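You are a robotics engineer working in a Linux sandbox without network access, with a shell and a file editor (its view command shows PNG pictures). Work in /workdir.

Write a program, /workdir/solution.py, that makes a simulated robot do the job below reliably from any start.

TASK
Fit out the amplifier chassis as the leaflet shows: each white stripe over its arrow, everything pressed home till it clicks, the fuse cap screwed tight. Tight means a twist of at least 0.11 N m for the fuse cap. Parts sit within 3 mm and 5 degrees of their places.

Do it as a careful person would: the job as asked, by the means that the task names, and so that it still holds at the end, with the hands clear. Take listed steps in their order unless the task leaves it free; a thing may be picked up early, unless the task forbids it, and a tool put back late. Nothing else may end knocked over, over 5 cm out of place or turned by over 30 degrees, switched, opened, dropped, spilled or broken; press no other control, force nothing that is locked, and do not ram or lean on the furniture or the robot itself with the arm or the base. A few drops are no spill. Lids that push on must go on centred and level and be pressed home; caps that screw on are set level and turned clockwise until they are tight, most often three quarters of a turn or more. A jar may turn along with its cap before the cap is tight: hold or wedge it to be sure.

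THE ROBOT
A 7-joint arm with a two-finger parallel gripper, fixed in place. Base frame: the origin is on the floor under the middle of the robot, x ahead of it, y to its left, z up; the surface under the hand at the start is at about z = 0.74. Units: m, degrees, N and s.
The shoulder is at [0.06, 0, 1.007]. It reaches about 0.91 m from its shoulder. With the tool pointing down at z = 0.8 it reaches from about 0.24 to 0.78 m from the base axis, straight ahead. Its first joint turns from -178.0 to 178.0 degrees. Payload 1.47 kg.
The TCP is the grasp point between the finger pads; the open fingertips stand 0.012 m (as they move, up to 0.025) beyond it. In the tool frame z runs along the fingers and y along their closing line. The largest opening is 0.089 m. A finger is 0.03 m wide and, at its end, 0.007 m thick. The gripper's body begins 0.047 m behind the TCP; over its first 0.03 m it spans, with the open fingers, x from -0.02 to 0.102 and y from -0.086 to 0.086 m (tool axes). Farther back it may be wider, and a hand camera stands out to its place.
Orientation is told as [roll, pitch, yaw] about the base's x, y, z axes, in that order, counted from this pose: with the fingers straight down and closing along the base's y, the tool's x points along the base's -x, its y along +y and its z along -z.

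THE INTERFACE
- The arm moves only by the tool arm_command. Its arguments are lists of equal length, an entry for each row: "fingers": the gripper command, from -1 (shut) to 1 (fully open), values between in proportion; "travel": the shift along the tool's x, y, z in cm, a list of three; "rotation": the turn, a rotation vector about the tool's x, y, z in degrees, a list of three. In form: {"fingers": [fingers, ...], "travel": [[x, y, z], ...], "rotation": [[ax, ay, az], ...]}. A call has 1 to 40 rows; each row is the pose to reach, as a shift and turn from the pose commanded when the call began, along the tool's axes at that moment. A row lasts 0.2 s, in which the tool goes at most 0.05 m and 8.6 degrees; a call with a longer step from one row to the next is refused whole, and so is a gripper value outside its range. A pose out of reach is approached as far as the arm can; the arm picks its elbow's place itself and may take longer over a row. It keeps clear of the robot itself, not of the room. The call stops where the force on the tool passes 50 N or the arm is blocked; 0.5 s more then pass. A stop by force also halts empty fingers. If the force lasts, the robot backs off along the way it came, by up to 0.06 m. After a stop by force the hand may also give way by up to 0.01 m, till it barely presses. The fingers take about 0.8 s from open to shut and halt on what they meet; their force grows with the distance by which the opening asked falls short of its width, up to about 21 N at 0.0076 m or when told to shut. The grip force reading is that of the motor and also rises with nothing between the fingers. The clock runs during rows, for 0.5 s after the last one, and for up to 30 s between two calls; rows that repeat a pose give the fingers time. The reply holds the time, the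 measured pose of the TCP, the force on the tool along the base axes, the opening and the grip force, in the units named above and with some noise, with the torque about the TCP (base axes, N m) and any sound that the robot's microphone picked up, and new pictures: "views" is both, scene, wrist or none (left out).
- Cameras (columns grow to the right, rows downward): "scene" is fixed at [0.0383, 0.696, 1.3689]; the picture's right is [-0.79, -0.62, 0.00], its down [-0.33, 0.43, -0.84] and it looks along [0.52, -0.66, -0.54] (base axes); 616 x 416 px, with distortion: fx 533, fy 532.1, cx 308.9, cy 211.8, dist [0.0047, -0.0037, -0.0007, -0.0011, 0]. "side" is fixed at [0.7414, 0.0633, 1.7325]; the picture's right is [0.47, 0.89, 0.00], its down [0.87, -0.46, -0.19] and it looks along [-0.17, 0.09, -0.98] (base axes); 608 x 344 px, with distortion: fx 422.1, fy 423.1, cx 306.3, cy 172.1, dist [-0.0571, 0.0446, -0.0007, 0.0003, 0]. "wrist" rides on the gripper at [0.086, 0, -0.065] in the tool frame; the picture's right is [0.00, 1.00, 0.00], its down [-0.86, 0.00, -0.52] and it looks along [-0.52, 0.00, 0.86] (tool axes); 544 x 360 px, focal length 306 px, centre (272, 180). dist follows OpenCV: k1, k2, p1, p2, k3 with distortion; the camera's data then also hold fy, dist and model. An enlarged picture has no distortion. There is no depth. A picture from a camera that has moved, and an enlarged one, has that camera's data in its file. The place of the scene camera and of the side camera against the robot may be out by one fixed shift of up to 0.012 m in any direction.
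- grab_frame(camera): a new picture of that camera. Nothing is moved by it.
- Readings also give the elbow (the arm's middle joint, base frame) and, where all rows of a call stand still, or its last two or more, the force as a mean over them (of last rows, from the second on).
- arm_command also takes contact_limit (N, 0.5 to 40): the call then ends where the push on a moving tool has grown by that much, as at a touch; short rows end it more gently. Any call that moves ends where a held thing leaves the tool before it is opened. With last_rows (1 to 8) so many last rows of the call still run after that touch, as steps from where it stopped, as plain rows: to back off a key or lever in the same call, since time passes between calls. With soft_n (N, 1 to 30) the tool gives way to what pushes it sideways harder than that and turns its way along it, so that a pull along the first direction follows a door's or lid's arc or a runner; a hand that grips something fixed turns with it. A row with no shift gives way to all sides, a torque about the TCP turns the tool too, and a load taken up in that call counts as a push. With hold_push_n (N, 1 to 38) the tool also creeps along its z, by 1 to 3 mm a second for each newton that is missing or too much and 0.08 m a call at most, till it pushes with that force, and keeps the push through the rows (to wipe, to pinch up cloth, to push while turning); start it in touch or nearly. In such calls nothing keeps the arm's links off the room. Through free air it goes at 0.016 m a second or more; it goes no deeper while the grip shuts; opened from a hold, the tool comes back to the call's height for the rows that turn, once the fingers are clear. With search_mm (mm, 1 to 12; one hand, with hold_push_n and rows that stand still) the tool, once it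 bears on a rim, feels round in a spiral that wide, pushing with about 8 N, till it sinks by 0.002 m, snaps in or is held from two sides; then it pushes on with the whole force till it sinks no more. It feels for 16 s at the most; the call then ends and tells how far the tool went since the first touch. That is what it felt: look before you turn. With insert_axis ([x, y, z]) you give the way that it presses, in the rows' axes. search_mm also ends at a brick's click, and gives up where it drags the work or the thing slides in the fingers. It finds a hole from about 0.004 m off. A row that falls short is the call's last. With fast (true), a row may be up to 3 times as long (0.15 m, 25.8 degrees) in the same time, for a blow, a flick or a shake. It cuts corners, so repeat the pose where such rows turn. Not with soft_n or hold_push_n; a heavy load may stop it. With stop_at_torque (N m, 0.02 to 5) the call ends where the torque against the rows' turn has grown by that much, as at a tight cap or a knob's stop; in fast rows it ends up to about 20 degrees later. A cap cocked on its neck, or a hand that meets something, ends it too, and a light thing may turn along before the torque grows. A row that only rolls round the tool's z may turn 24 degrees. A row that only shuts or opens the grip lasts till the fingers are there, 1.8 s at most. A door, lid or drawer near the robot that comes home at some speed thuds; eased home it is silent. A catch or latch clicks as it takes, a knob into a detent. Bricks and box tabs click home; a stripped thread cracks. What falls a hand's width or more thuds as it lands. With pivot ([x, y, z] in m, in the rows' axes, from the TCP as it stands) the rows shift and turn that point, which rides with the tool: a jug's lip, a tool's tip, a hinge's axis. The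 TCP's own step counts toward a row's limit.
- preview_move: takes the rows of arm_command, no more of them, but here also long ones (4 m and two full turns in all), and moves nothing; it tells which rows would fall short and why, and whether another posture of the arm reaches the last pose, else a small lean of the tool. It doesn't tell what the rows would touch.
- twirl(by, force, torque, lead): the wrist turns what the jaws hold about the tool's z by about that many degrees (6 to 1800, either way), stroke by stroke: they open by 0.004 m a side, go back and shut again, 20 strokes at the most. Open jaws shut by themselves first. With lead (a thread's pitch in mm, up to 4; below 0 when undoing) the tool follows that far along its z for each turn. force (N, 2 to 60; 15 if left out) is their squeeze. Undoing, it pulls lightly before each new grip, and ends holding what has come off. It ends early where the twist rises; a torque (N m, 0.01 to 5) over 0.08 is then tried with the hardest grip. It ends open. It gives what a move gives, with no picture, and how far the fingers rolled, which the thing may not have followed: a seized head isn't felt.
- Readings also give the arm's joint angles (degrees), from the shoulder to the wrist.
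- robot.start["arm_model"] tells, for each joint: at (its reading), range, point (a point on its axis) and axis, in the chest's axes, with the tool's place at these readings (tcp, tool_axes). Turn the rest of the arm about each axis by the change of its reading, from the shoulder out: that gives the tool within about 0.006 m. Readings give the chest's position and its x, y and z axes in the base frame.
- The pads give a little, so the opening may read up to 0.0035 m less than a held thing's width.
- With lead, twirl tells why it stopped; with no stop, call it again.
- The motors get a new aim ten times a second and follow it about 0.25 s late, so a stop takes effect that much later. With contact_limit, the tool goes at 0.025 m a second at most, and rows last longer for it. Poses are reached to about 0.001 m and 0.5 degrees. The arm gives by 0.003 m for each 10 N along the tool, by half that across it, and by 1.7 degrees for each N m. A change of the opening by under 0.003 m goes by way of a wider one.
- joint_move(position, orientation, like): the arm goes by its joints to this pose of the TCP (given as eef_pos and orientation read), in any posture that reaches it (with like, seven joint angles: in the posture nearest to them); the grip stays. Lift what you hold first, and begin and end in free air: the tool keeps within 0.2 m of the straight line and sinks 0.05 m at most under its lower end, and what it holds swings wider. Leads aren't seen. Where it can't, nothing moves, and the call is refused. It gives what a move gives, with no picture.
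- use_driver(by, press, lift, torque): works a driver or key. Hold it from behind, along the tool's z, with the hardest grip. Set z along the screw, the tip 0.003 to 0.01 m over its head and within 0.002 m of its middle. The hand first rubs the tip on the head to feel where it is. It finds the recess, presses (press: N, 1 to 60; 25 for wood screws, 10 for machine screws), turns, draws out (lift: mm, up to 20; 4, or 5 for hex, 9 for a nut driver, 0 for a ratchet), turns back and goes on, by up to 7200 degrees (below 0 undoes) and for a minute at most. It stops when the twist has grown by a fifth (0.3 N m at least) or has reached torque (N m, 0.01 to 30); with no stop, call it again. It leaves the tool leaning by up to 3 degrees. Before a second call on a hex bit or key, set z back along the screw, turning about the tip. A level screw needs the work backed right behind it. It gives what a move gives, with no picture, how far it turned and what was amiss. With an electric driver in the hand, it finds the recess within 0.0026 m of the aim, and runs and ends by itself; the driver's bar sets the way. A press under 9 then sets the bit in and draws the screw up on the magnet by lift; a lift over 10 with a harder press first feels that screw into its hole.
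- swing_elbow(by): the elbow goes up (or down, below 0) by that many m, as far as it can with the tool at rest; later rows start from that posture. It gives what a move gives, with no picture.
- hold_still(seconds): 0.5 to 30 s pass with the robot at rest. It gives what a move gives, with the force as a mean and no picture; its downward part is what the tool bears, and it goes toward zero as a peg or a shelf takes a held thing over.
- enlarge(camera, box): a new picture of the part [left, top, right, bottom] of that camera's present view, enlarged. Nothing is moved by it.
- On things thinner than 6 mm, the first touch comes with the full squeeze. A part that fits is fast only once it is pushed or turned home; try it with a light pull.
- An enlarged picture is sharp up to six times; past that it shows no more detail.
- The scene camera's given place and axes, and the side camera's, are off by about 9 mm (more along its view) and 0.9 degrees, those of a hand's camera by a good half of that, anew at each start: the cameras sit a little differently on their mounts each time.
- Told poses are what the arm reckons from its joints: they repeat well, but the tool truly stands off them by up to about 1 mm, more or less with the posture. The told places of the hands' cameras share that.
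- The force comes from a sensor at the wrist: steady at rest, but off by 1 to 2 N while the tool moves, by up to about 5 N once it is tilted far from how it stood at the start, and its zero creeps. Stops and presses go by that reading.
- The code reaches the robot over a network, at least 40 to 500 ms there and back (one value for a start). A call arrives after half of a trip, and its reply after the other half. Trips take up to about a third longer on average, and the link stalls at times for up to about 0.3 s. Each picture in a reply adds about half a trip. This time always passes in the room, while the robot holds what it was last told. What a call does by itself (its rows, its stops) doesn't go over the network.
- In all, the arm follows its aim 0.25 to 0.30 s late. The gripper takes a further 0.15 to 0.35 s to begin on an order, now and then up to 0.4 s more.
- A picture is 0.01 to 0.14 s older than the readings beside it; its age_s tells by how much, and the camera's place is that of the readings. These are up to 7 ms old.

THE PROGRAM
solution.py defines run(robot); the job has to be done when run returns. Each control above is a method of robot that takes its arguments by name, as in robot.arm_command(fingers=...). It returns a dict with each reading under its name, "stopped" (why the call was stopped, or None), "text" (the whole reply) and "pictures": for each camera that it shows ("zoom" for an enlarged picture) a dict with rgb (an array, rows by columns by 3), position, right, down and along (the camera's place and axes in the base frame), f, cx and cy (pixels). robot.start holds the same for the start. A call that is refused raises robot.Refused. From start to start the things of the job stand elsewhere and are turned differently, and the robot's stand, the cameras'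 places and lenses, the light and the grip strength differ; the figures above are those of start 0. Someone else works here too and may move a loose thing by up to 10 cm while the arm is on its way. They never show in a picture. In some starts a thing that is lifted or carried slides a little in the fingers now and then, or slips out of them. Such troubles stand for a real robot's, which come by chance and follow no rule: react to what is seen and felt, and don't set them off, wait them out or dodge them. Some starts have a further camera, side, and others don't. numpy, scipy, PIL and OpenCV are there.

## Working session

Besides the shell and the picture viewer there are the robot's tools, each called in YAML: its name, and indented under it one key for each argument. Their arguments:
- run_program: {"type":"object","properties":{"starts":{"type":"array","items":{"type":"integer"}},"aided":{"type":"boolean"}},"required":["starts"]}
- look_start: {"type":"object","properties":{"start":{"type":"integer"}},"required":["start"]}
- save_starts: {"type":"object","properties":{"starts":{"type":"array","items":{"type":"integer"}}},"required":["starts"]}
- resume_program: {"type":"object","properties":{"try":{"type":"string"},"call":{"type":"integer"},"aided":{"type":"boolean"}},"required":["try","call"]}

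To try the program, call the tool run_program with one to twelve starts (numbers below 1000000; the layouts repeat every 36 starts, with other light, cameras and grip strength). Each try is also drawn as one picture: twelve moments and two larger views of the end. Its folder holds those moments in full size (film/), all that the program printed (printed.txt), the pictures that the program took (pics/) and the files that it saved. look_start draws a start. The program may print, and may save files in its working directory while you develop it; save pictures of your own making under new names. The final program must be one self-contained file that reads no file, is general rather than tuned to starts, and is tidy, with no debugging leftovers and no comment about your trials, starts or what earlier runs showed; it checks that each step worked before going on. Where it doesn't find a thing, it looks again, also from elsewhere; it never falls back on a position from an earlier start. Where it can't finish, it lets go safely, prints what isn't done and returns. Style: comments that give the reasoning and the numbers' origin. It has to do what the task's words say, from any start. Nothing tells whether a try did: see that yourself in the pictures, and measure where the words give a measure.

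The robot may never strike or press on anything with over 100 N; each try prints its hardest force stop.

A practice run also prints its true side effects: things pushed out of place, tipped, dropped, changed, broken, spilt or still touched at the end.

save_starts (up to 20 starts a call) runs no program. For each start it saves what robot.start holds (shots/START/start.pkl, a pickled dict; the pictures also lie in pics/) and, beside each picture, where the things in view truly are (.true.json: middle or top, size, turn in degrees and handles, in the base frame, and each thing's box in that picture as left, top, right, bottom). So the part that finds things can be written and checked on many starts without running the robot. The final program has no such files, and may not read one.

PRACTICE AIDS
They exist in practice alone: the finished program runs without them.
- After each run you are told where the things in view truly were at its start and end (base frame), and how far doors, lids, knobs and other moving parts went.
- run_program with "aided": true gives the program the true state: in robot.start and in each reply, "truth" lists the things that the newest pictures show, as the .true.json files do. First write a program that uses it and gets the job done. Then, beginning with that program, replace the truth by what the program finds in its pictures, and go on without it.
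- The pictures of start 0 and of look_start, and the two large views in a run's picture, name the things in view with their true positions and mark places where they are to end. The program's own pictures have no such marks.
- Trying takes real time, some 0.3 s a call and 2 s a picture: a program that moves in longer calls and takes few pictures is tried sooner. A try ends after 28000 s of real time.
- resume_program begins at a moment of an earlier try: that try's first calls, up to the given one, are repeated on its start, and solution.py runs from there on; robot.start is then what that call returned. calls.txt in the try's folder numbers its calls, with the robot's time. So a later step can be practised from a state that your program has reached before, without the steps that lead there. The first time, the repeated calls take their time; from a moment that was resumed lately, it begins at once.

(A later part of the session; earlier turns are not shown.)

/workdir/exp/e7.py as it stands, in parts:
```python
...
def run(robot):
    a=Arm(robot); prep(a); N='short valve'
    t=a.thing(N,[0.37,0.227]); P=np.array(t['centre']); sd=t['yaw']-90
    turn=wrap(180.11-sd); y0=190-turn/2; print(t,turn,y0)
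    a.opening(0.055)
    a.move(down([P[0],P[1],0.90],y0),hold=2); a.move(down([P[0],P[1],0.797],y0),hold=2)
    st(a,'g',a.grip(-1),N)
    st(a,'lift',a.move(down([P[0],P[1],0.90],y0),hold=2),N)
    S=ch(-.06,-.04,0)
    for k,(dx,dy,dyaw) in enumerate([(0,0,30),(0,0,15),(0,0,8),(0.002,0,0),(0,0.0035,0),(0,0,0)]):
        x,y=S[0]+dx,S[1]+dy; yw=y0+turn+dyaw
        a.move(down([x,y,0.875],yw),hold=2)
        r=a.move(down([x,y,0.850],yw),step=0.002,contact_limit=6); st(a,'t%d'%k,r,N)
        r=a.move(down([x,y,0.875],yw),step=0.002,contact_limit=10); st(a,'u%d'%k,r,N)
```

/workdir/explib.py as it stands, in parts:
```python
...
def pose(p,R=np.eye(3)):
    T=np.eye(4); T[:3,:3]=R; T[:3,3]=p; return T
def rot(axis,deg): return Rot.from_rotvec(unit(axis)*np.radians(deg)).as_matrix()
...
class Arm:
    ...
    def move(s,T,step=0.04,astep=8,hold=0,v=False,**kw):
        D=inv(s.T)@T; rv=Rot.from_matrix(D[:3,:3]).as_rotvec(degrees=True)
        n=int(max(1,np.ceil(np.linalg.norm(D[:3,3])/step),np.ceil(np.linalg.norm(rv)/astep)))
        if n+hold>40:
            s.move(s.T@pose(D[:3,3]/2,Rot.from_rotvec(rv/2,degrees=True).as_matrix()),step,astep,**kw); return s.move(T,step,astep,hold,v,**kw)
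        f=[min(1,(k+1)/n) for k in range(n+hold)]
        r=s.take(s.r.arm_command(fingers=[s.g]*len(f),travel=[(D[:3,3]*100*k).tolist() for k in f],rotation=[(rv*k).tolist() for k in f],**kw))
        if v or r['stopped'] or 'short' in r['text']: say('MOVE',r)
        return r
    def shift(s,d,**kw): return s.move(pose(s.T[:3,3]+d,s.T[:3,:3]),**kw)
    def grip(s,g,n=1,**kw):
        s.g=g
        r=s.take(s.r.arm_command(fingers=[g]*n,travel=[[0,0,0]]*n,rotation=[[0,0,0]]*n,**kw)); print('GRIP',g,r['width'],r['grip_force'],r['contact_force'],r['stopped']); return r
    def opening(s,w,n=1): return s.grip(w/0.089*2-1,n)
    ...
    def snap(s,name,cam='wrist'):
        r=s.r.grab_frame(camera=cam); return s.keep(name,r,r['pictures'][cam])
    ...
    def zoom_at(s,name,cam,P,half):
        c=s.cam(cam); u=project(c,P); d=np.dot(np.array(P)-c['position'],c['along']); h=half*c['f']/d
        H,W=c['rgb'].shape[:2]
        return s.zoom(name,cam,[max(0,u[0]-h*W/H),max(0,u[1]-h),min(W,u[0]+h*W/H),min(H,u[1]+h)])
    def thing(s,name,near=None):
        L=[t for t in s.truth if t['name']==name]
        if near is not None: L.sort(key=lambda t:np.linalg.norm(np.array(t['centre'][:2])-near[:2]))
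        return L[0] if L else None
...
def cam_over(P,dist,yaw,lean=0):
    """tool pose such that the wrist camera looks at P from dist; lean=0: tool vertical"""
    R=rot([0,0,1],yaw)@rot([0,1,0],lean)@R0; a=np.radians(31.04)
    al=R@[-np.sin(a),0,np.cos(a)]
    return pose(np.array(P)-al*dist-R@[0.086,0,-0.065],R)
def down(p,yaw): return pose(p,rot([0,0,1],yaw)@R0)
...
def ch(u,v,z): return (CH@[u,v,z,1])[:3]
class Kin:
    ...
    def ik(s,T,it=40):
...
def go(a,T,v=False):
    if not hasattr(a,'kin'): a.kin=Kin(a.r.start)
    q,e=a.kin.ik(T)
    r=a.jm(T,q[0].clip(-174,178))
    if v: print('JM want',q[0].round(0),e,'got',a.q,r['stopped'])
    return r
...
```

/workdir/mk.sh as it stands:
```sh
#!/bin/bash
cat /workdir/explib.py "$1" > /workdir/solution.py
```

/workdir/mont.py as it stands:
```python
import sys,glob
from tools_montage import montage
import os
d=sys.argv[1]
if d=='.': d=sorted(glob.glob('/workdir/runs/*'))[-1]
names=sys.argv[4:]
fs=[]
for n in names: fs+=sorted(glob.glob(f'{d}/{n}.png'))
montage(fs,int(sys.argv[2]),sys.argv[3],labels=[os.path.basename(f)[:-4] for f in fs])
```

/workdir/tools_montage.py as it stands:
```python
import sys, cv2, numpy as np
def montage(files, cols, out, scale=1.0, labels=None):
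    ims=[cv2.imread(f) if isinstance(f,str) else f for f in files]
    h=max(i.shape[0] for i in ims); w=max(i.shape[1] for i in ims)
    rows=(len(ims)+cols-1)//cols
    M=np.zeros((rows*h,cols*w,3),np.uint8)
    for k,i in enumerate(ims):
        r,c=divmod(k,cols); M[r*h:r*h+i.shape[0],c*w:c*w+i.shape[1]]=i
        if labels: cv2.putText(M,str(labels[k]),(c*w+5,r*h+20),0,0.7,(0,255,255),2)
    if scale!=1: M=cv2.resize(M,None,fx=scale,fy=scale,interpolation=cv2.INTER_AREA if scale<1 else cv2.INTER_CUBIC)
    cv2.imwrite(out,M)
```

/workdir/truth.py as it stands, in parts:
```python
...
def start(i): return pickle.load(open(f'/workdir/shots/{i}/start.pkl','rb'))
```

run_program:
  starts: [0]
  aided: true

```text
start 0: the program ran to its end; ended at 46 s after 40 calls; force stops 0; side effects: head pre is still touched; picture: runs/012_start0/film.png
truly, at the start (base frame, m): amplifier chassis middle [0.56, 0.103, 0.798], turned -90.0 degrees; fuse middle [0.42, 0.318, 0.759], turned 87.0 degrees; short valve middle [0.434, -0.044, 0.755], turned -2.0 degrees; short valve middle [0.37, 0.227, 0.776], turned 93.0 degrees; tall valve middle [0.712, 0.389, 0.756], turned -100.0 degrees; tall valve middle [0.354, -0.148, 0.755], turned 87.0 degrees; rectifier valve middle [0.706, 0.042, 0.756], turned -5.0 degrees; capacitor can middle [0.554, -0.14, 0.787], turned -114.0 degrees; valve shield middle [0.38, 0.097, 0.779], turned 4.0 degrees; fuse cap middle [0.439, 0.019, 0.752], turned -149.0 degrees; valve stand middle [0.554, -0.14, 0.749], turned -92.0 degrees; valve stand middle [0.52, 0.313, 0.749], turned -93.0 degrees
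truly, at the end (base frame, m): amplifier chassis middle [0.56, 0.103, 0.798], turned -90.0 degrees; fuse middle [0.42, 0.318, 0.759], turned 87.0 degrees; short valve middle [0.434, -0.044, 0.755], turned -2.0 degrees; short valve middle [0.499, 0.176, 0.856], turned -33.0 degrees; tall valve middle [0.712, 0.389, 0.756], turned -100.0 degrees; tall valve middle [0.354, -0.148, 0.755], turned 87.0 degrees; rectifier valve middle [0.706, 0.042, 0.756], turned -5.0 degrees; capacitor can middle [0.554, -0.14, 0.787], turned -114.0 degrees; valve shield middle [0.38, 0.097, 0.779], turned 4.0 degrees; fuse cap middle [0.439, 0.019, 0.752], turned -149.0 degrees; valve stand middle [0.52, 0.313, 0.749], turned -93.0 degrees; valve stand middle [0.554, -0.14, 0.749], turned -92.0 degrees; blue power plug middle [0.558, 0.505, 0.746], turned -90.0 degrees; leaflet middle [0.857, 0.069, 0.873], turned -90.0 degrees; blue power lead middle [0.445, 0.531, 0.742]; blue power plug middle [0.558, 0.557, 0.746], turned -90.0 degrees
0.2, 0.3, -0.4] M [-0.05, -0.03, 0.0] w 0.0284 20.7 ['out of reach, approached as far as the arm can: row 1 (row 1: joint 7 at its end (1 is at the shoulder); short by 0.004 m and 7.0 degrees)']
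MOVE 40.8 [0.4994, 0.1762, 0.877] [-0.1, 0.1, -23.5] F [0.2, 0.0, -0.2] M [0.01, 0.03, 0.0] w 0.0284 21.6 ['out of reach, approached as far as the arm can: row 2 (row 2: joint 7 at its end (1 is at the shoulder); short by 0.004 m and 6.0 degrees)']
t4 [0.4994, 0.1762, 0.877] [-0.1, 0.1, -23.5] F [0.2, 0.0, -0.2] M [0.01, 0.03, 0.0] w 0.0284 ['out of reach, approached as far as the arm can: row 2 (row 2: joint 7 at its end (1 is at the shoulder); short'] TRUE ([0.499, 0.176, 0.856], -33.0, 0, [0.82, 0.891])
MOVE 42.1 [0.4994, 0.1762, 0.877] [-0.1, 0.1, -23.5] F [0.0, 0.1, -0.3] M [-0.01, 0.0, 0.0] w 0.0284 20.6 ['out of reach, approached as far as the arm can: row 1 (row 1: joint 7 at its end (1 is at the shoulder); short by 0.002 m and 4.0 degrees)']
u4 [0.4994, 0.1762, 0.877] [-0.1, 0.1, -23.5] F [0.0, 0.1, -0.3] M [-0.01, 0.0, 0.0] w 0.0284 ['out of reach, approached as far as the arm can: row 1 (row 1: joint 7 at its end (1 is at the shoulder); short'] TRUE ([0.499, 0.176, 0.856], -33.0, 0, [0.82, 0.891])
MOVE 43.4 [0.4994, 0.1762, 0.877] [-0.1, 0.1, -23.5] F [0.0, 0.1, -0.3] M [-0.01, -0.01, 0.0] w 0.0284 20.9 ['out of reach, approached as far as the arm can: row 1 (row 1: joint 7 at its end (1 is at the shoulder); short by 0.004 m and 7.0 degrees)']
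MOVE 44.6 [0.4994, 0.1762, 0.877] [-0.1, 0.1, -23.5] F [0.1, 0.2, -0.2] M [-0.03, 0.01, 0.0] w 0.0284 21.1 ['out of reach, approached as far as the arm can: row 2 (row 2: joint 7 at its end (1 is at the shoulder); short by 0.004 m and 6.0 degrees)']
t5 [0.4994, 0.1762, 0.877] [-0.1, 0.1, -23.5] F [0.1, 0.2, -0.2] M [-0.03, 0.01, 0.0] w 0.0284 ['out of reach, approached as far as the arm can: row 2 (row 2: joint 7 at its end (1 is at the shoulder); short'] TRUE ([0.499, 0.176, 0.856], -33.0, 0, [0.82, 0.891])
MOVE 46.0 [0.4994, 0.1762, 0.877] [-0.1, 0.1, -23.5] F [0.0, -0.1, -0.2] M [0.02, -0.01, 0.0] w 0.0284 20.7 ['out of reach, approached as far as the arm can: row 1 (row 1: joint 7 at its end (1 is at the shoulder); short by 0.002 m and 4.0 degrees)']
u5 [0.4994, 0.1762, 0.877] [-0.1, 0.1, -23.5] F [0.0, -0.1, -0.2] M [0.02, -0.01, 0.0] w 0.0284 ['out of reach, approached as far as the arm can: row 1 (row 1: joint 7 at its end (1 is at the shoulder); short'] TRUE ([0.499, 0.176, 0.856], -33.0, 0, [0.82, 0.891])
```

```bash
cd /workdir; head -c 1500 runs/012_start0/printed.txt
cat >> explib.py <<'E'
def prep(a):
    a.kin=Kin(a.r.start)
    if a.T[2,3]<1.08: a.shift([0,0,1.08-a.T[2,3]])
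    a.move(a.T@pose([0,0,0],rot([0,0,1],-a.q[6]))); go(a,a.T)
def wrap(x): return (x+180)%360-180
def st(a,tag,r,name):
    a.snap(tag); t=a.thing(name,a.T[:2,3])
    extra=[l[:60] for l in r['text'].split('\n') if not l.startswith(('chest','elbow','joint','clock','eef','orien','contact_f','wrist_t','width','grip_f'))]
    print(tag,r['eef_pos'],r['orientation'],'F',r['contact_force'],'M',r['wrist_torque'],'w',r['width'],extra,'TRUE',t and (t['centre'],t['yaw'],t['tilt'],t['foot_top_z']))
def sweep(a,T,**kw):
    """move, turning the way that keeps J7 in range"""
    q=a.kin.ik(T)[0][0]
    if abs(q[6]-a.q[6])>100: a.move(a.T@pose([0,0,0],rot([0,0,1],(q[6]-a.q[6])/2)),astep=20)
    return a.move(T,**kw)
E
python3 - <<'E'
s=open('exp/e7.py').read()
s=s[s.index('def run'):]
s=s.replace("a.move(down([P[0],P[1],0.90],y0),hold=2); a.move","sweep(a,down([P[0],P[1],0.90],y0),hold=2); a.move").replace("a.move(down([x,y,0.875],yw),hold=2)","sweep(a,down([x,y,0.875],yw),hold=2)").replace("y0=190-turn/2","y0=200-turn/2")
open('exp/e7.py','w').write(s)
E
sed -i "s/if v or r\['stopped'\] or 'short' in r\['text'\]/if v or 'short' in r['text']/" explib.py
./mk.sh exp/e7.py
```

```text
{'name': 'short valve', 'centre': [0.37, 0.227, 0.776], 'size': [0.032, 0.032, 0.071], 'yaw': 93.0, 'tilt': 0, 'foot_top_z': [0.74, 0.811]} 177.11 101.445
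GRIP 0.2359550561797754 0.0548 0.0 [0.2, 0.3, -0.3] None
GRIP -1 0.0284 21.3 [0.4, -0.1, 0.6] None
g [0.3698, 0.2272, 0.7967] [-0.1, 0.1, 101.8] F [0.4, -0.1, 0.6] M [0.01, 0.04, 0.0] w 0.0284 ['mean force: [0.13, 0.01, 0.28]'] TRUE ([0.37, 0.227, 0.776], 93.0, 0, [0.74, 0.811])
lift [0.3704, 0.227, 0.8998] [0.1, -0.2, 101.2] F [0.1, 0.5, -0.3] M [-0.08, 0.02, 0.0] w 0.0284 ['mean force: [-0.42, 0.03, 0.16]'] TRUE ([0.37, 0.226, 0.879], 92.0, 0, [0.843, 0.915])
MOVE 23.7 [0.4992, 0.1758, 0.8797] [0.3, -0.2, -22.9] F [-0.1, 0.1, -0.5] M [-0.02, -0.02, 0.0] w 0.0284 20.9 ['out of reach, approached as far as the arm can: row 17 (row 17: joint 7 at its end (1 is at the shoulder); short by 0.006 m and 5.0 degrees)']
MOVE 24.9 [0.4993, 0.176, 0.878] [-0.1, 0.1, -23.5] F [0.0, 0.2, -0.3] M [-0.04, 0.0, 0.0] w 0.0284 20.7 ['out of reach, approached as far as the arm can: row 2 (row 2: joint 7 at its end (1 is at the shoulder); short by 0.003 m and 2.0 degrees)']
t0 [0.4993, 0.176, 0.878] [-0.1, 0.1, -23.5] F [0.0, 0.2, -0.3] M [-0.04, 0.0, 0.0] w 0.0284 ['out of reach, approached as far as the arm can: row 2 (row 2: joint 7 at its end (1 is at the shoulder); short'] TRUE ([0.499, 0.176, 0.857], -33.0, 0, [0.821, 0.892])
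MOVE 26.5 [0.4993, 0.1762, 0.877] [-0.1, 0.1, -23.5] F [0.0, 0.1, -0.1] M [-0.01, -0.01, 0.0] w 0.0284 20.9 ['out
```

run_program:
  starts: [0]
  aided: true

```text
start 0: the program ran to its end; ended at 65 s after 42 calls; force stops 0; side effects: head pre is still touched; picture: runs/013_start0/film.png
truly, at the start (base frame, m): amplifier chassis middle [0.56, 0.103, 0.798], turned -90.0 degrees; fuse middle [0.42, 0.318, 0.759], turned 87.0 degrees; short valve middle [0.434, -0.044, 0.755], turned -2.0 degrees; short valve middle [0.37, 0.227, 0.776], turned 93.0 degrees; tall valve middle [0.712, 0.389, 0.756], turned -100.0 degrees; tall valve middle [0.354, -0.148, 0.755], turned 87.0 degrees; rectifier valve middle [0.706, 0.042, 0.756], turned -5.0 degrees; capacitor can middle [0.554, -0.14, 0.787], turned -114.0 degrees; valve shield middle [0.38, 0.097, 0.779], turned 4.0 degrees; fuse cap middle [0.439, 0.019, 0.752], turned -149.0 degrees; valve stand middle [0.554, -0.14, 0.749], turned -92.0 degrees; valve stand middle [0.52, 0.313, 0.749], turned -93.0 degrees
truly, at the end (base frame, m): amplifier chassis middle [0.56, 0.103, 0.798], turned -90.0 degrees; fuse middle [0.42, 0.318, 0.759], turned 87.0 degrees; short valve middle [0.434, -0.044, 0.755], turned -2.0 degrees; short valve middle [0.529, 0.163, 0.835], turned -90.0 degrees; tall valve middle [0.712, 0.389, 0.756], turned -100.0 degrees; tall valve middle [0.354, -0.148, 0.755], turned 87.0 degrees; rectifier valve middle [0.706, 0.042, 0.756], turned -5.0 degrees; capacitor can middle [0.554, -0.14, 0.787], turned -114.0 degrees; valve shield middle [0.38, 0.097, 0.779], turned 4.0 degrees; fuse cap middle [0.439, 0.019, 0.752], turned -149.0 degrees; valve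 stand middle [0.52, 0.313, 0.749], turned -93.0 degrees; valve stand middle [0.554, -0.14, 0.749], turned -92.0 degrees; leaflet middle [0.857, 0.069, 0.873], turned -90.0 degrees; blue power plug middle [0.558, 0.505, 0.746], turned -90.0 degrees; blue power lead middle [0.445, 0.531, 0.742]; blue power plug middle [0.558, 0.557, 0.746], turned -90.0 degrees
9003] [0.1, -0.1, 111.6] F [-0.1, 0.2, -0.4] M [-0.04, -0.02, 0.0] w 0.0284 ['mean force: [-0.42, 0.03, 0.04]'] TRUE ([0.371, 0.226, 0.879], 93.0, 0, [0.843, 0.915])
t0 [0.5291, 0.1638, 0.867] [0.1, 0.1, -41.5] F [0.0, 0.1, 0.9] M [-0.06, -0.01, 0.0] w 0.0284 ['stopped in row 8: the force on the tool changed by as much a'] TRUE ([0.529, 0.164, 0.846], -60.0, 0, [0.81, 0.882])
u0 [0.528, 0.1648, 0.8751] [0.1, 0.1, -41.5] F [0.2, 0.1, -0.6] M [-0.02, 0.03, 0.0] w 0.0284 [] TRUE ([0.528, 0.165, 0.854], -60.0, 0, [0.818, 0.889])
t1 [0.5289, 0.1635, 0.8668] [0.0, 0.1, -56.4] F [0.6, -1.3, 1.5] M [-0.1, -0.02, 0.0] w 0.0284 ['stopped in row 8: the force on the tool changed by as much a'] TRUE ([0.529, 0.164, 0.846], -75.0, 0, [0.81, 0.881])
u1 [0.5278, 0.1649, 0.8744] [0.0, 0.2, -56.3] F [-0.2, 0.2, -0.6] M [-0.03, -0.03, 0.0] w 0.0284 [] TRUE ([0.528, 0.165, 0.853], -75.0, 0, [0.818, 0.889])
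t2 [0.5289, 0.1633, 0.8565] [0.0, -0.2, -63.5] F [1.2, 0.3, -1.7] M [0.04, -0.03, -0.02] w 0.0284 ['heard: snap', 'stopped in row 12: the force on the tool changed by as much '] TRUE ([0.529, 0.163, 0.835], -82.0, 0, [0.8, 0.871])
u2 [0.5284, 0.1653, 0.8757] [-0.1, 0.0, -63.5] F [0.3, 0.1, -0.4] M [-0.02, 0.04, -0.01] w 0.0284 ['heard: pop'] TRUE ([0.528, 0.165, 0.854], -82.0, 0, [0.819, 0.89])
t3 [0.5289, 0.1634, 0.8563] [-0.3, 0.0, -71.4] F [-2.1, -1.5, -0.9] M [0.01, -0.05, 0.0] w 0.0284 ['heard: snap', 'stopped in row 12: the force on the tool changed by as much '] TRUE ([0.529, 0.163, 0.835], -90.0, 0, [0.8, 0.871])
u3 [0.5318, 0.165, 0.8765] [0.2, 0.1, -71.4] F [0.3, -0.1, 0.1] M [0.02, 0.05, 0.0] w 0.0284 ['heard: pop'] TRUE ([0.532, 0.165, 0.855], -90.0, 0, [0.819, 0.891])
t4 [0.529, 0.1676, 0.8699] [0.2, 0.2, -71.4] F [0.0, -0.2, 0.4] M [0.05, 0.0, 0.0] w 0.0284 ['stopped in row 6: the force on the tool changed by as much a'] TRUE ([0.529, 0.167, 0.849], -90.0, 0, [0.813, 0.884])
u4 [0.5277, 0.1678, 0.8751] [-0.3, 0.0, -71.9] F [0.2, -0.4, -0.8] M [0.05, 0.02, 0.0] w 0.0284 [] TRUE ([0.528, 0.168, 0.854], -90.0, 0, [0.818, 0.89])
t5 [0.5288, 0.1633, 0.8564] [0.1, 0.0, -71.4] F [0.7, -0.2, 0.3] M [-0.02, 0.06, -0.02] w 0.0284 ['heard: snap', 'stopped in row 13: the force on the tool changed by as much '] TRUE ([0.529, 0.163, 0.835], -90.0, 0, [0.8, 0.871])
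u5 [0.5287, 0.1633, 0.8562] [0.1, 0.1, -71.4] F [1.4, 0.1, -0.3] M [-0.06, 0.02, 0.0] w 0.0284 ['stopped in row 4: the force on the tool changed by as much a'] TRUE ([0.529, 0.163, 0.835], -90.0, 0, [0.8, 0.871])
```

```bash
cd /workdir
cat > exp/e8.py <<'E'
def run(robot):
    a=Arm(robot); a.kin=Kin(pickle.load(open('/workdir/shots/0/start.pkl','rb'))) if 'arm_model' not in robot.start else Kin(robot.start)
    a.g=-1; N='short valve'; T0=a.T.copy(); y0=-71.4
    st(a,'tw+',a.move(T0@pose([0,0,0],rot([0,0,1],20)),astep=1,stop_at_torque=0.08),N)
    st(a,'tw-',a.move(T0@pose([0,0,0],rot([0,0,1],-20)),astep=1,stop_at_torque=0.08),N)
    st(a,'tw0',a.move(T0,astep=2),N)
    st(a,'out',a.shift([0,0,0.025],step=0.004),N)
    S=ch(-.125,-.04,0); x,y=S[0],S[1]-0.0007
    a.move(down([x,y,0.875],y0),hold=2)
    st(a,'in',a.move(down([x,y,0.850],y0),step=0.002,contact_limit=6),N)
    st(a,'rel',a.opening(0.05),N); a.shift([0,0,0.09]); a.opening(0.065)
    N='valve shield'; P=[0.38,0.097]; y1=-90
    sweep(a,down([P[0],P[1],0.92],y1),hold=2); a.move(down([P[0],P[1],0.805],y1),hold=2)
    st(a,'g',a.grip(-1),N); a.move(down([P[0],P[1],0.96],y1))
    a.move(down([x,y,0.96],y1),hold=2); st(a,'over',a.move(down([x,y,0.945],y1),hold=2),N)
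    st(a,'d1',a.move(down([x,y,0.85],y1),step=0.004,contact_limit=5),N)
    st(a,'d2',a.move(down([x,y,0.85],y1),step=0.002,contact_limit=12),N)
    st(a,'pull',a.shift([0,0,0.006],step=0.001,contact_limit=4),N)
    st(a,'rel',a.opening(0.06),N); a.shift([0,0,0.09])
    a.move(cam_over([x,y,0.83],0.2,-90,-20),hold=2); a.zoom_at('z','wrist',[x,y,0.83],0.07)
E
./mk.sh exp/e8.py; tail -3 runs/013_start0/calls.txt
```

```text
40 62.7 s grab_frame
41 64.3 s arm_command
42 64.6 s grab_frame
```

resume_program:
  try: "013_start0"
  call: 42
  aided: true

```text
start 0: the program ran to its end; ended at 110 s after 34 calls; force stops 0; side effects: none; picture: runs/014_start0/film.png
truly, at the start (base frame, m): amplifier chassis middle [0.56, 0.103, 0.798], turned -90.0 degrees; fuse middle [0.42, 0.318, 0.759], turned 87.0 degrees; short valve middle [0.434, -0.044, 0.755], turned -2.0 degrees; short valve middle [0.37, 0.227, 0.776], turned 93.0 degrees; tall valve middle [0.712, 0.389, 0.756], turned -100.0 degrees; tall valve middle [0.354, -0.148, 0.755], turned 87.0 degrees; rectifier valve middle [0.706, 0.042, 0.756], turned -5.0 degrees; capacitor can middle [0.554, -0.14, 0.787], turned -114.0 degrees; valve shield middle [0.38, 0.097, 0.779], turned 4.0 degrees; fuse cap middle [0.439, 0.019, 0.752], turned -149.0 degrees; valve stand middle [0.554, -0.14, 0.749], turned -92.0 degrees; valve stand middle [0.52, 0.313, 0.749], turned -93.0 degrees
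truly, at the end (base frame, m): amplifier chassis middle [0.56, 0.103, 0.798], turned -90.0 degrees; fuse middle [0.42, 0.318, 0.759], turned 87.0 degrees; short valve middle [0.434, -0.044, 0.755], turned -2.0 degrees; short valve middle [0.529, 0.228, 0.835], turned -89.0 degrees; tall valve middle [0.712, 0.389, 0.756], turned -100.0 degrees; tall valve middle [0.354, -0.148, 0.755], turned 87.0 degrees; rectifier valve middle [0.706, 0.042, 0.756], turned -5.0 degrees; capacitor can middle [0.554, -0.14, 0.787], turned -114.0 degrees; valve shield middle [0.529, 0.228, 0.837], turned 4.0 degrees; fuse cap middle [0.439, 0.019, 0.752], turned -149.0 degrees; valve stand middle [0.52, 0.313, 0.749], turned -93.0 degrees; blue power plug middle [0.558, 0.505, 0.746], turned -90.0 degrees; blue power lead middle [0.445, 0.531, 0.742]; blue power plug middle [0.558, 0.557, 0.746], turned -90.0 degrees; red patch plug middle [0.553, 0.616, 0.747], turned -90.0 degrees; leaflet middle [0.857, 0.069, 0.873], turned -90.0 degrees
tw+ [0.5286, 0.1633, 0.8563] [0.1, 0.0, -72.2] F [0.8, 0.2, 0.1] M [-0.03, 0.02, -0.31] w 0.0284 ['stopped in row 3: the torque grew by the amount asked; the c'] TRUE ([0.529, 0.163, 0.835], -90.0, 0, [0.8, 0.871])
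tw- [0.5286, 0.1632, 0.8563] [0.1, 0.1, -71.5] F [0.6, -0.3, 0.1] M [0.0, 0.04, -0.07] w 0.0284 ['stopped in row 2: the torque grew by the amount asked; the c'] TRUE ([0.529, 0.163, 0.835], -90.0, 0, [0.8, 0.871])
tw0 [0.5286, 0.1632, 0.8563] [0.1, 0.1, -71.7] F [0.2, 0.0, 0.4] M [-0.03, 0.0, 0.15] w 0.0284 [] TRUE ([0.529, 0.163, 0.835], -90.0, 0, [0.8, 0.871])
out [0.5287, 0.1633, 0.8812] [0.0, 0.1, -72.0] F [0.2, 0.4, -0.2] M [-0.06, 0.02, 0.0] w 0.0284 ['heard: pop'] TRUE ([0.529, 0.163, 0.86], -90.0, 0, [0.825, 0.896])
in [0.5287, 0.2282, 0.8562] [0.1, 0.0, -71.6] F [1.1, 0.7, -2.2] M [0.02, -0.02, -0.01] w 0.0284 ['heard: snap', 'stopped in row 12: the force on the tool changed by as much '] TRUE ([0.529, 0.228, 0.835], -89.0, 0, [0.8, 0.871])
GRIP 0.12359550561797761 0.05 0.1 [0.1, 0.0, 0.1] None
rel [0.5287, 0.2285, 0.8571] [0.0, 0.0, -71.6] F [0.1, 0.0, 0.1] M [0.0, 0.02, 0.0] w 0.05 ['mean force: [0.23, 0.09, -0.77]'] TRUE ([0.529, 0.228, 0.835], -89.0, 0, [0.8, 0.871])
GRIP 0.4606741573033708 0.0651 0.1 [-0.2, -0.1, 0.2] None
GRIP -1 0.0405 21.0 [0.1, -0.1, -0.2] None
g [0.3804, 0.097, 0.8047] [-0.1, 0.2, -90.0] F [0.1, -0.1, -0.2] M [0.01, 0.01, 0.0] w 0.0405 ['mean force: [-0.01, -0.07, -0.09]'] TRUE ([0.381, 0.097, 0.779], 4.0, 0, [0.74, 0.818])
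over [0.5284, 0.2279, 0.9445] [0.3, 0.0, -90.1] F [0.0, 0.1, -0.5] M [-0.02, -0.01, 0.0] w 0.0405 ['mean force: [0.16, 0.31, -0.49]'] TRUE ([0.529, 0.228, 0.919], 4.0, 1, [0.88, 0.958])
d1 [0.5285, 0.2287, 0.862] [0.1, 0.4, -90.1] F [0.9, 0.5, -0.7] M [0.03, -0.03, -0.05] w 0.0405 ['heard: snap', 'stopped in row 23: the force on the tool changed by as much '] TRUE ([0.529, 0.228, 0.837], 4.0, 0, [0.798, 0.876])
d2 [0.5287, 0.2295, 0.8565] [-0.1, 0.1, -90.2] F [-3.1, -0.9, 9.7] M [-0.04, 0.08, -0.05] w 0.0405 [] TRUE ([0.529, 0.228, 0.837], 4.0, 0, [0.798, 0.876])
pull [0.5285, 0.2295, 0.8565] [-0.1, 0.2, -90.1] F [2.2, 1.6, -0.2] M [0.05, -0.13, -0.03] w 0.04 [] TRUE ([0.529, 0.228, 0.837], 4.0, 0, [0.798, 0.876])
GRIP 0.348314606741573 0.0605 0.1 [0.1, 0.1, -0.2] None
rel [0.5281, 0.2289, 0.8564] [-0.5, -0.2, -90.2] F [0.1, 0.1, -0.2] M [-0.01, 0.02, 0.0] w 0.0605 ['mean force: [0.8, 0.37, -0.18]'] TRUE ([0.529, 0.228, 0.837], 4.0, 0, [0.798, 0.876])
```

```bash
cd /workdir
python3 mont.py runs/014_start0 3 tmp/a.png z over in rel out d1; grep -m1 -B1 -A1 "stopped in row" runs/012_start0/printed.txt runs/008_start0/printed.txt | cut -c1-600
```

```text
runs/008_start0/printed.txt-[28.3 29.9 -6.8 93.7  4.1 56.7 20.3]
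runs/008_start0/printed.txt:MOVE 18.0 [0.6093, 0.229, 0.8431] [0.1, -0.1, 179.9] F [1.2, -0.8, 0.9] M [0.0, 0.02, 0.0] w 0.0065 20.1 ["stopped in row 9: the force on the tool changed by as much as was asked; the commanded pose now lies on the row's line, as far along as the tool got"]
runs/008_start0/printed.txt-GRIP -0.4382022471910112 0.0248 0.1 [0.3, 0.2, 0.3] None
```

View /workdir/tmp/a.png

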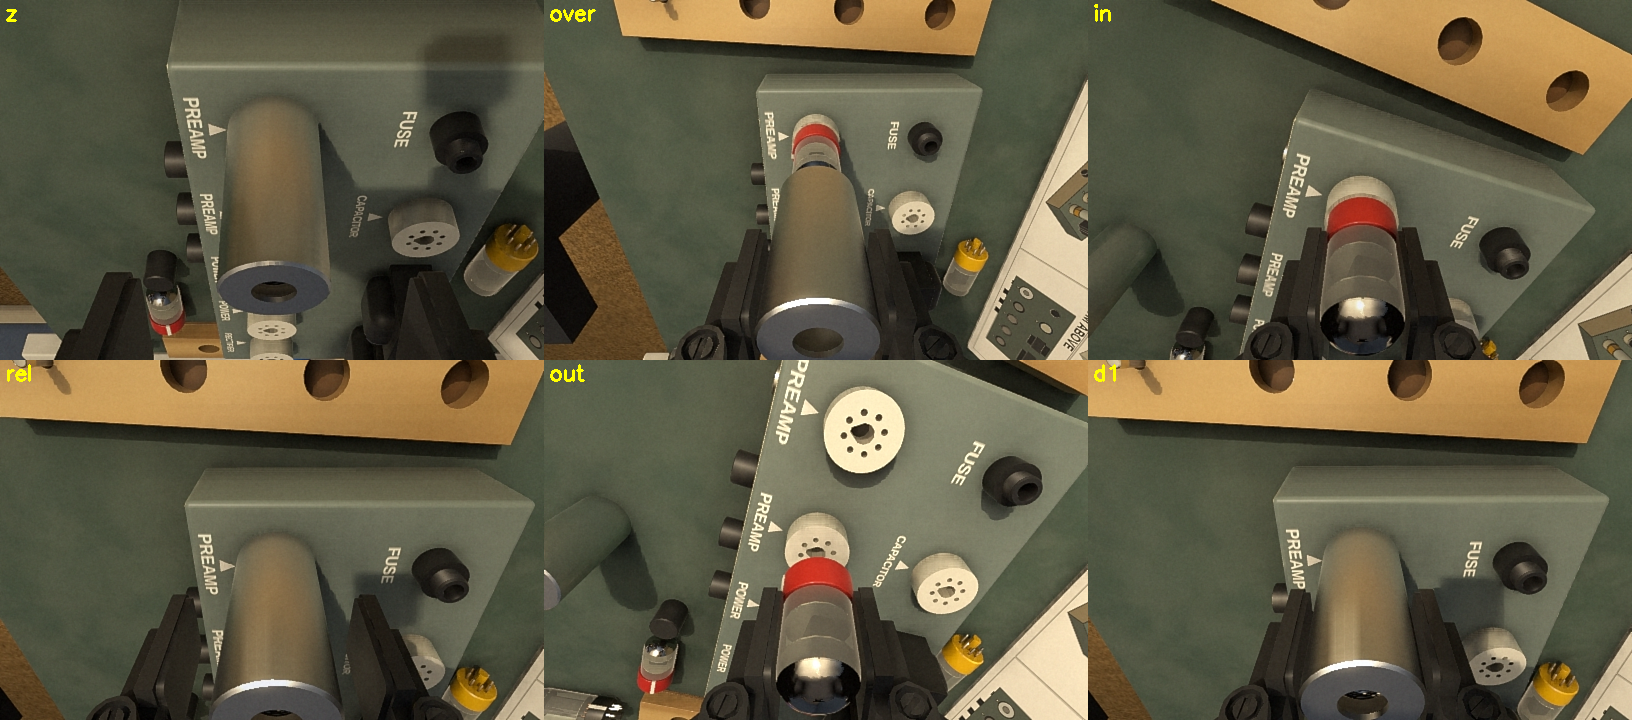

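```bash
cd /workdir; python3 - <<'E'
import glob,cv2,numpy as np
from tools_montage import montage
fs=sorted(glob.glob('runs/01[01]_start*/s01.png'))
montage(fs,5,'tmp/a.png',scale=0.72,labels=[f.split('start')[1][:-8] for f in fs])
fs=sorted(glob.glob('runs/01[01]_start*/p*tall*_0.png'))+sorted(glob.glob('runs/01[01]_start*/p*fusecap*_0.png'))
ims=[cv2.imread(f)[50:310,142:402] for f in fs]
montage([cv2.resize(i,None,fx=.6,fy=.6,interpolation=cv2.INTER_AREA) for i in ims],12,'tmp/b.png',labels=[f.split('start')[1].split('/')[0] for f in fs])
E
```

```text
(no output)
```

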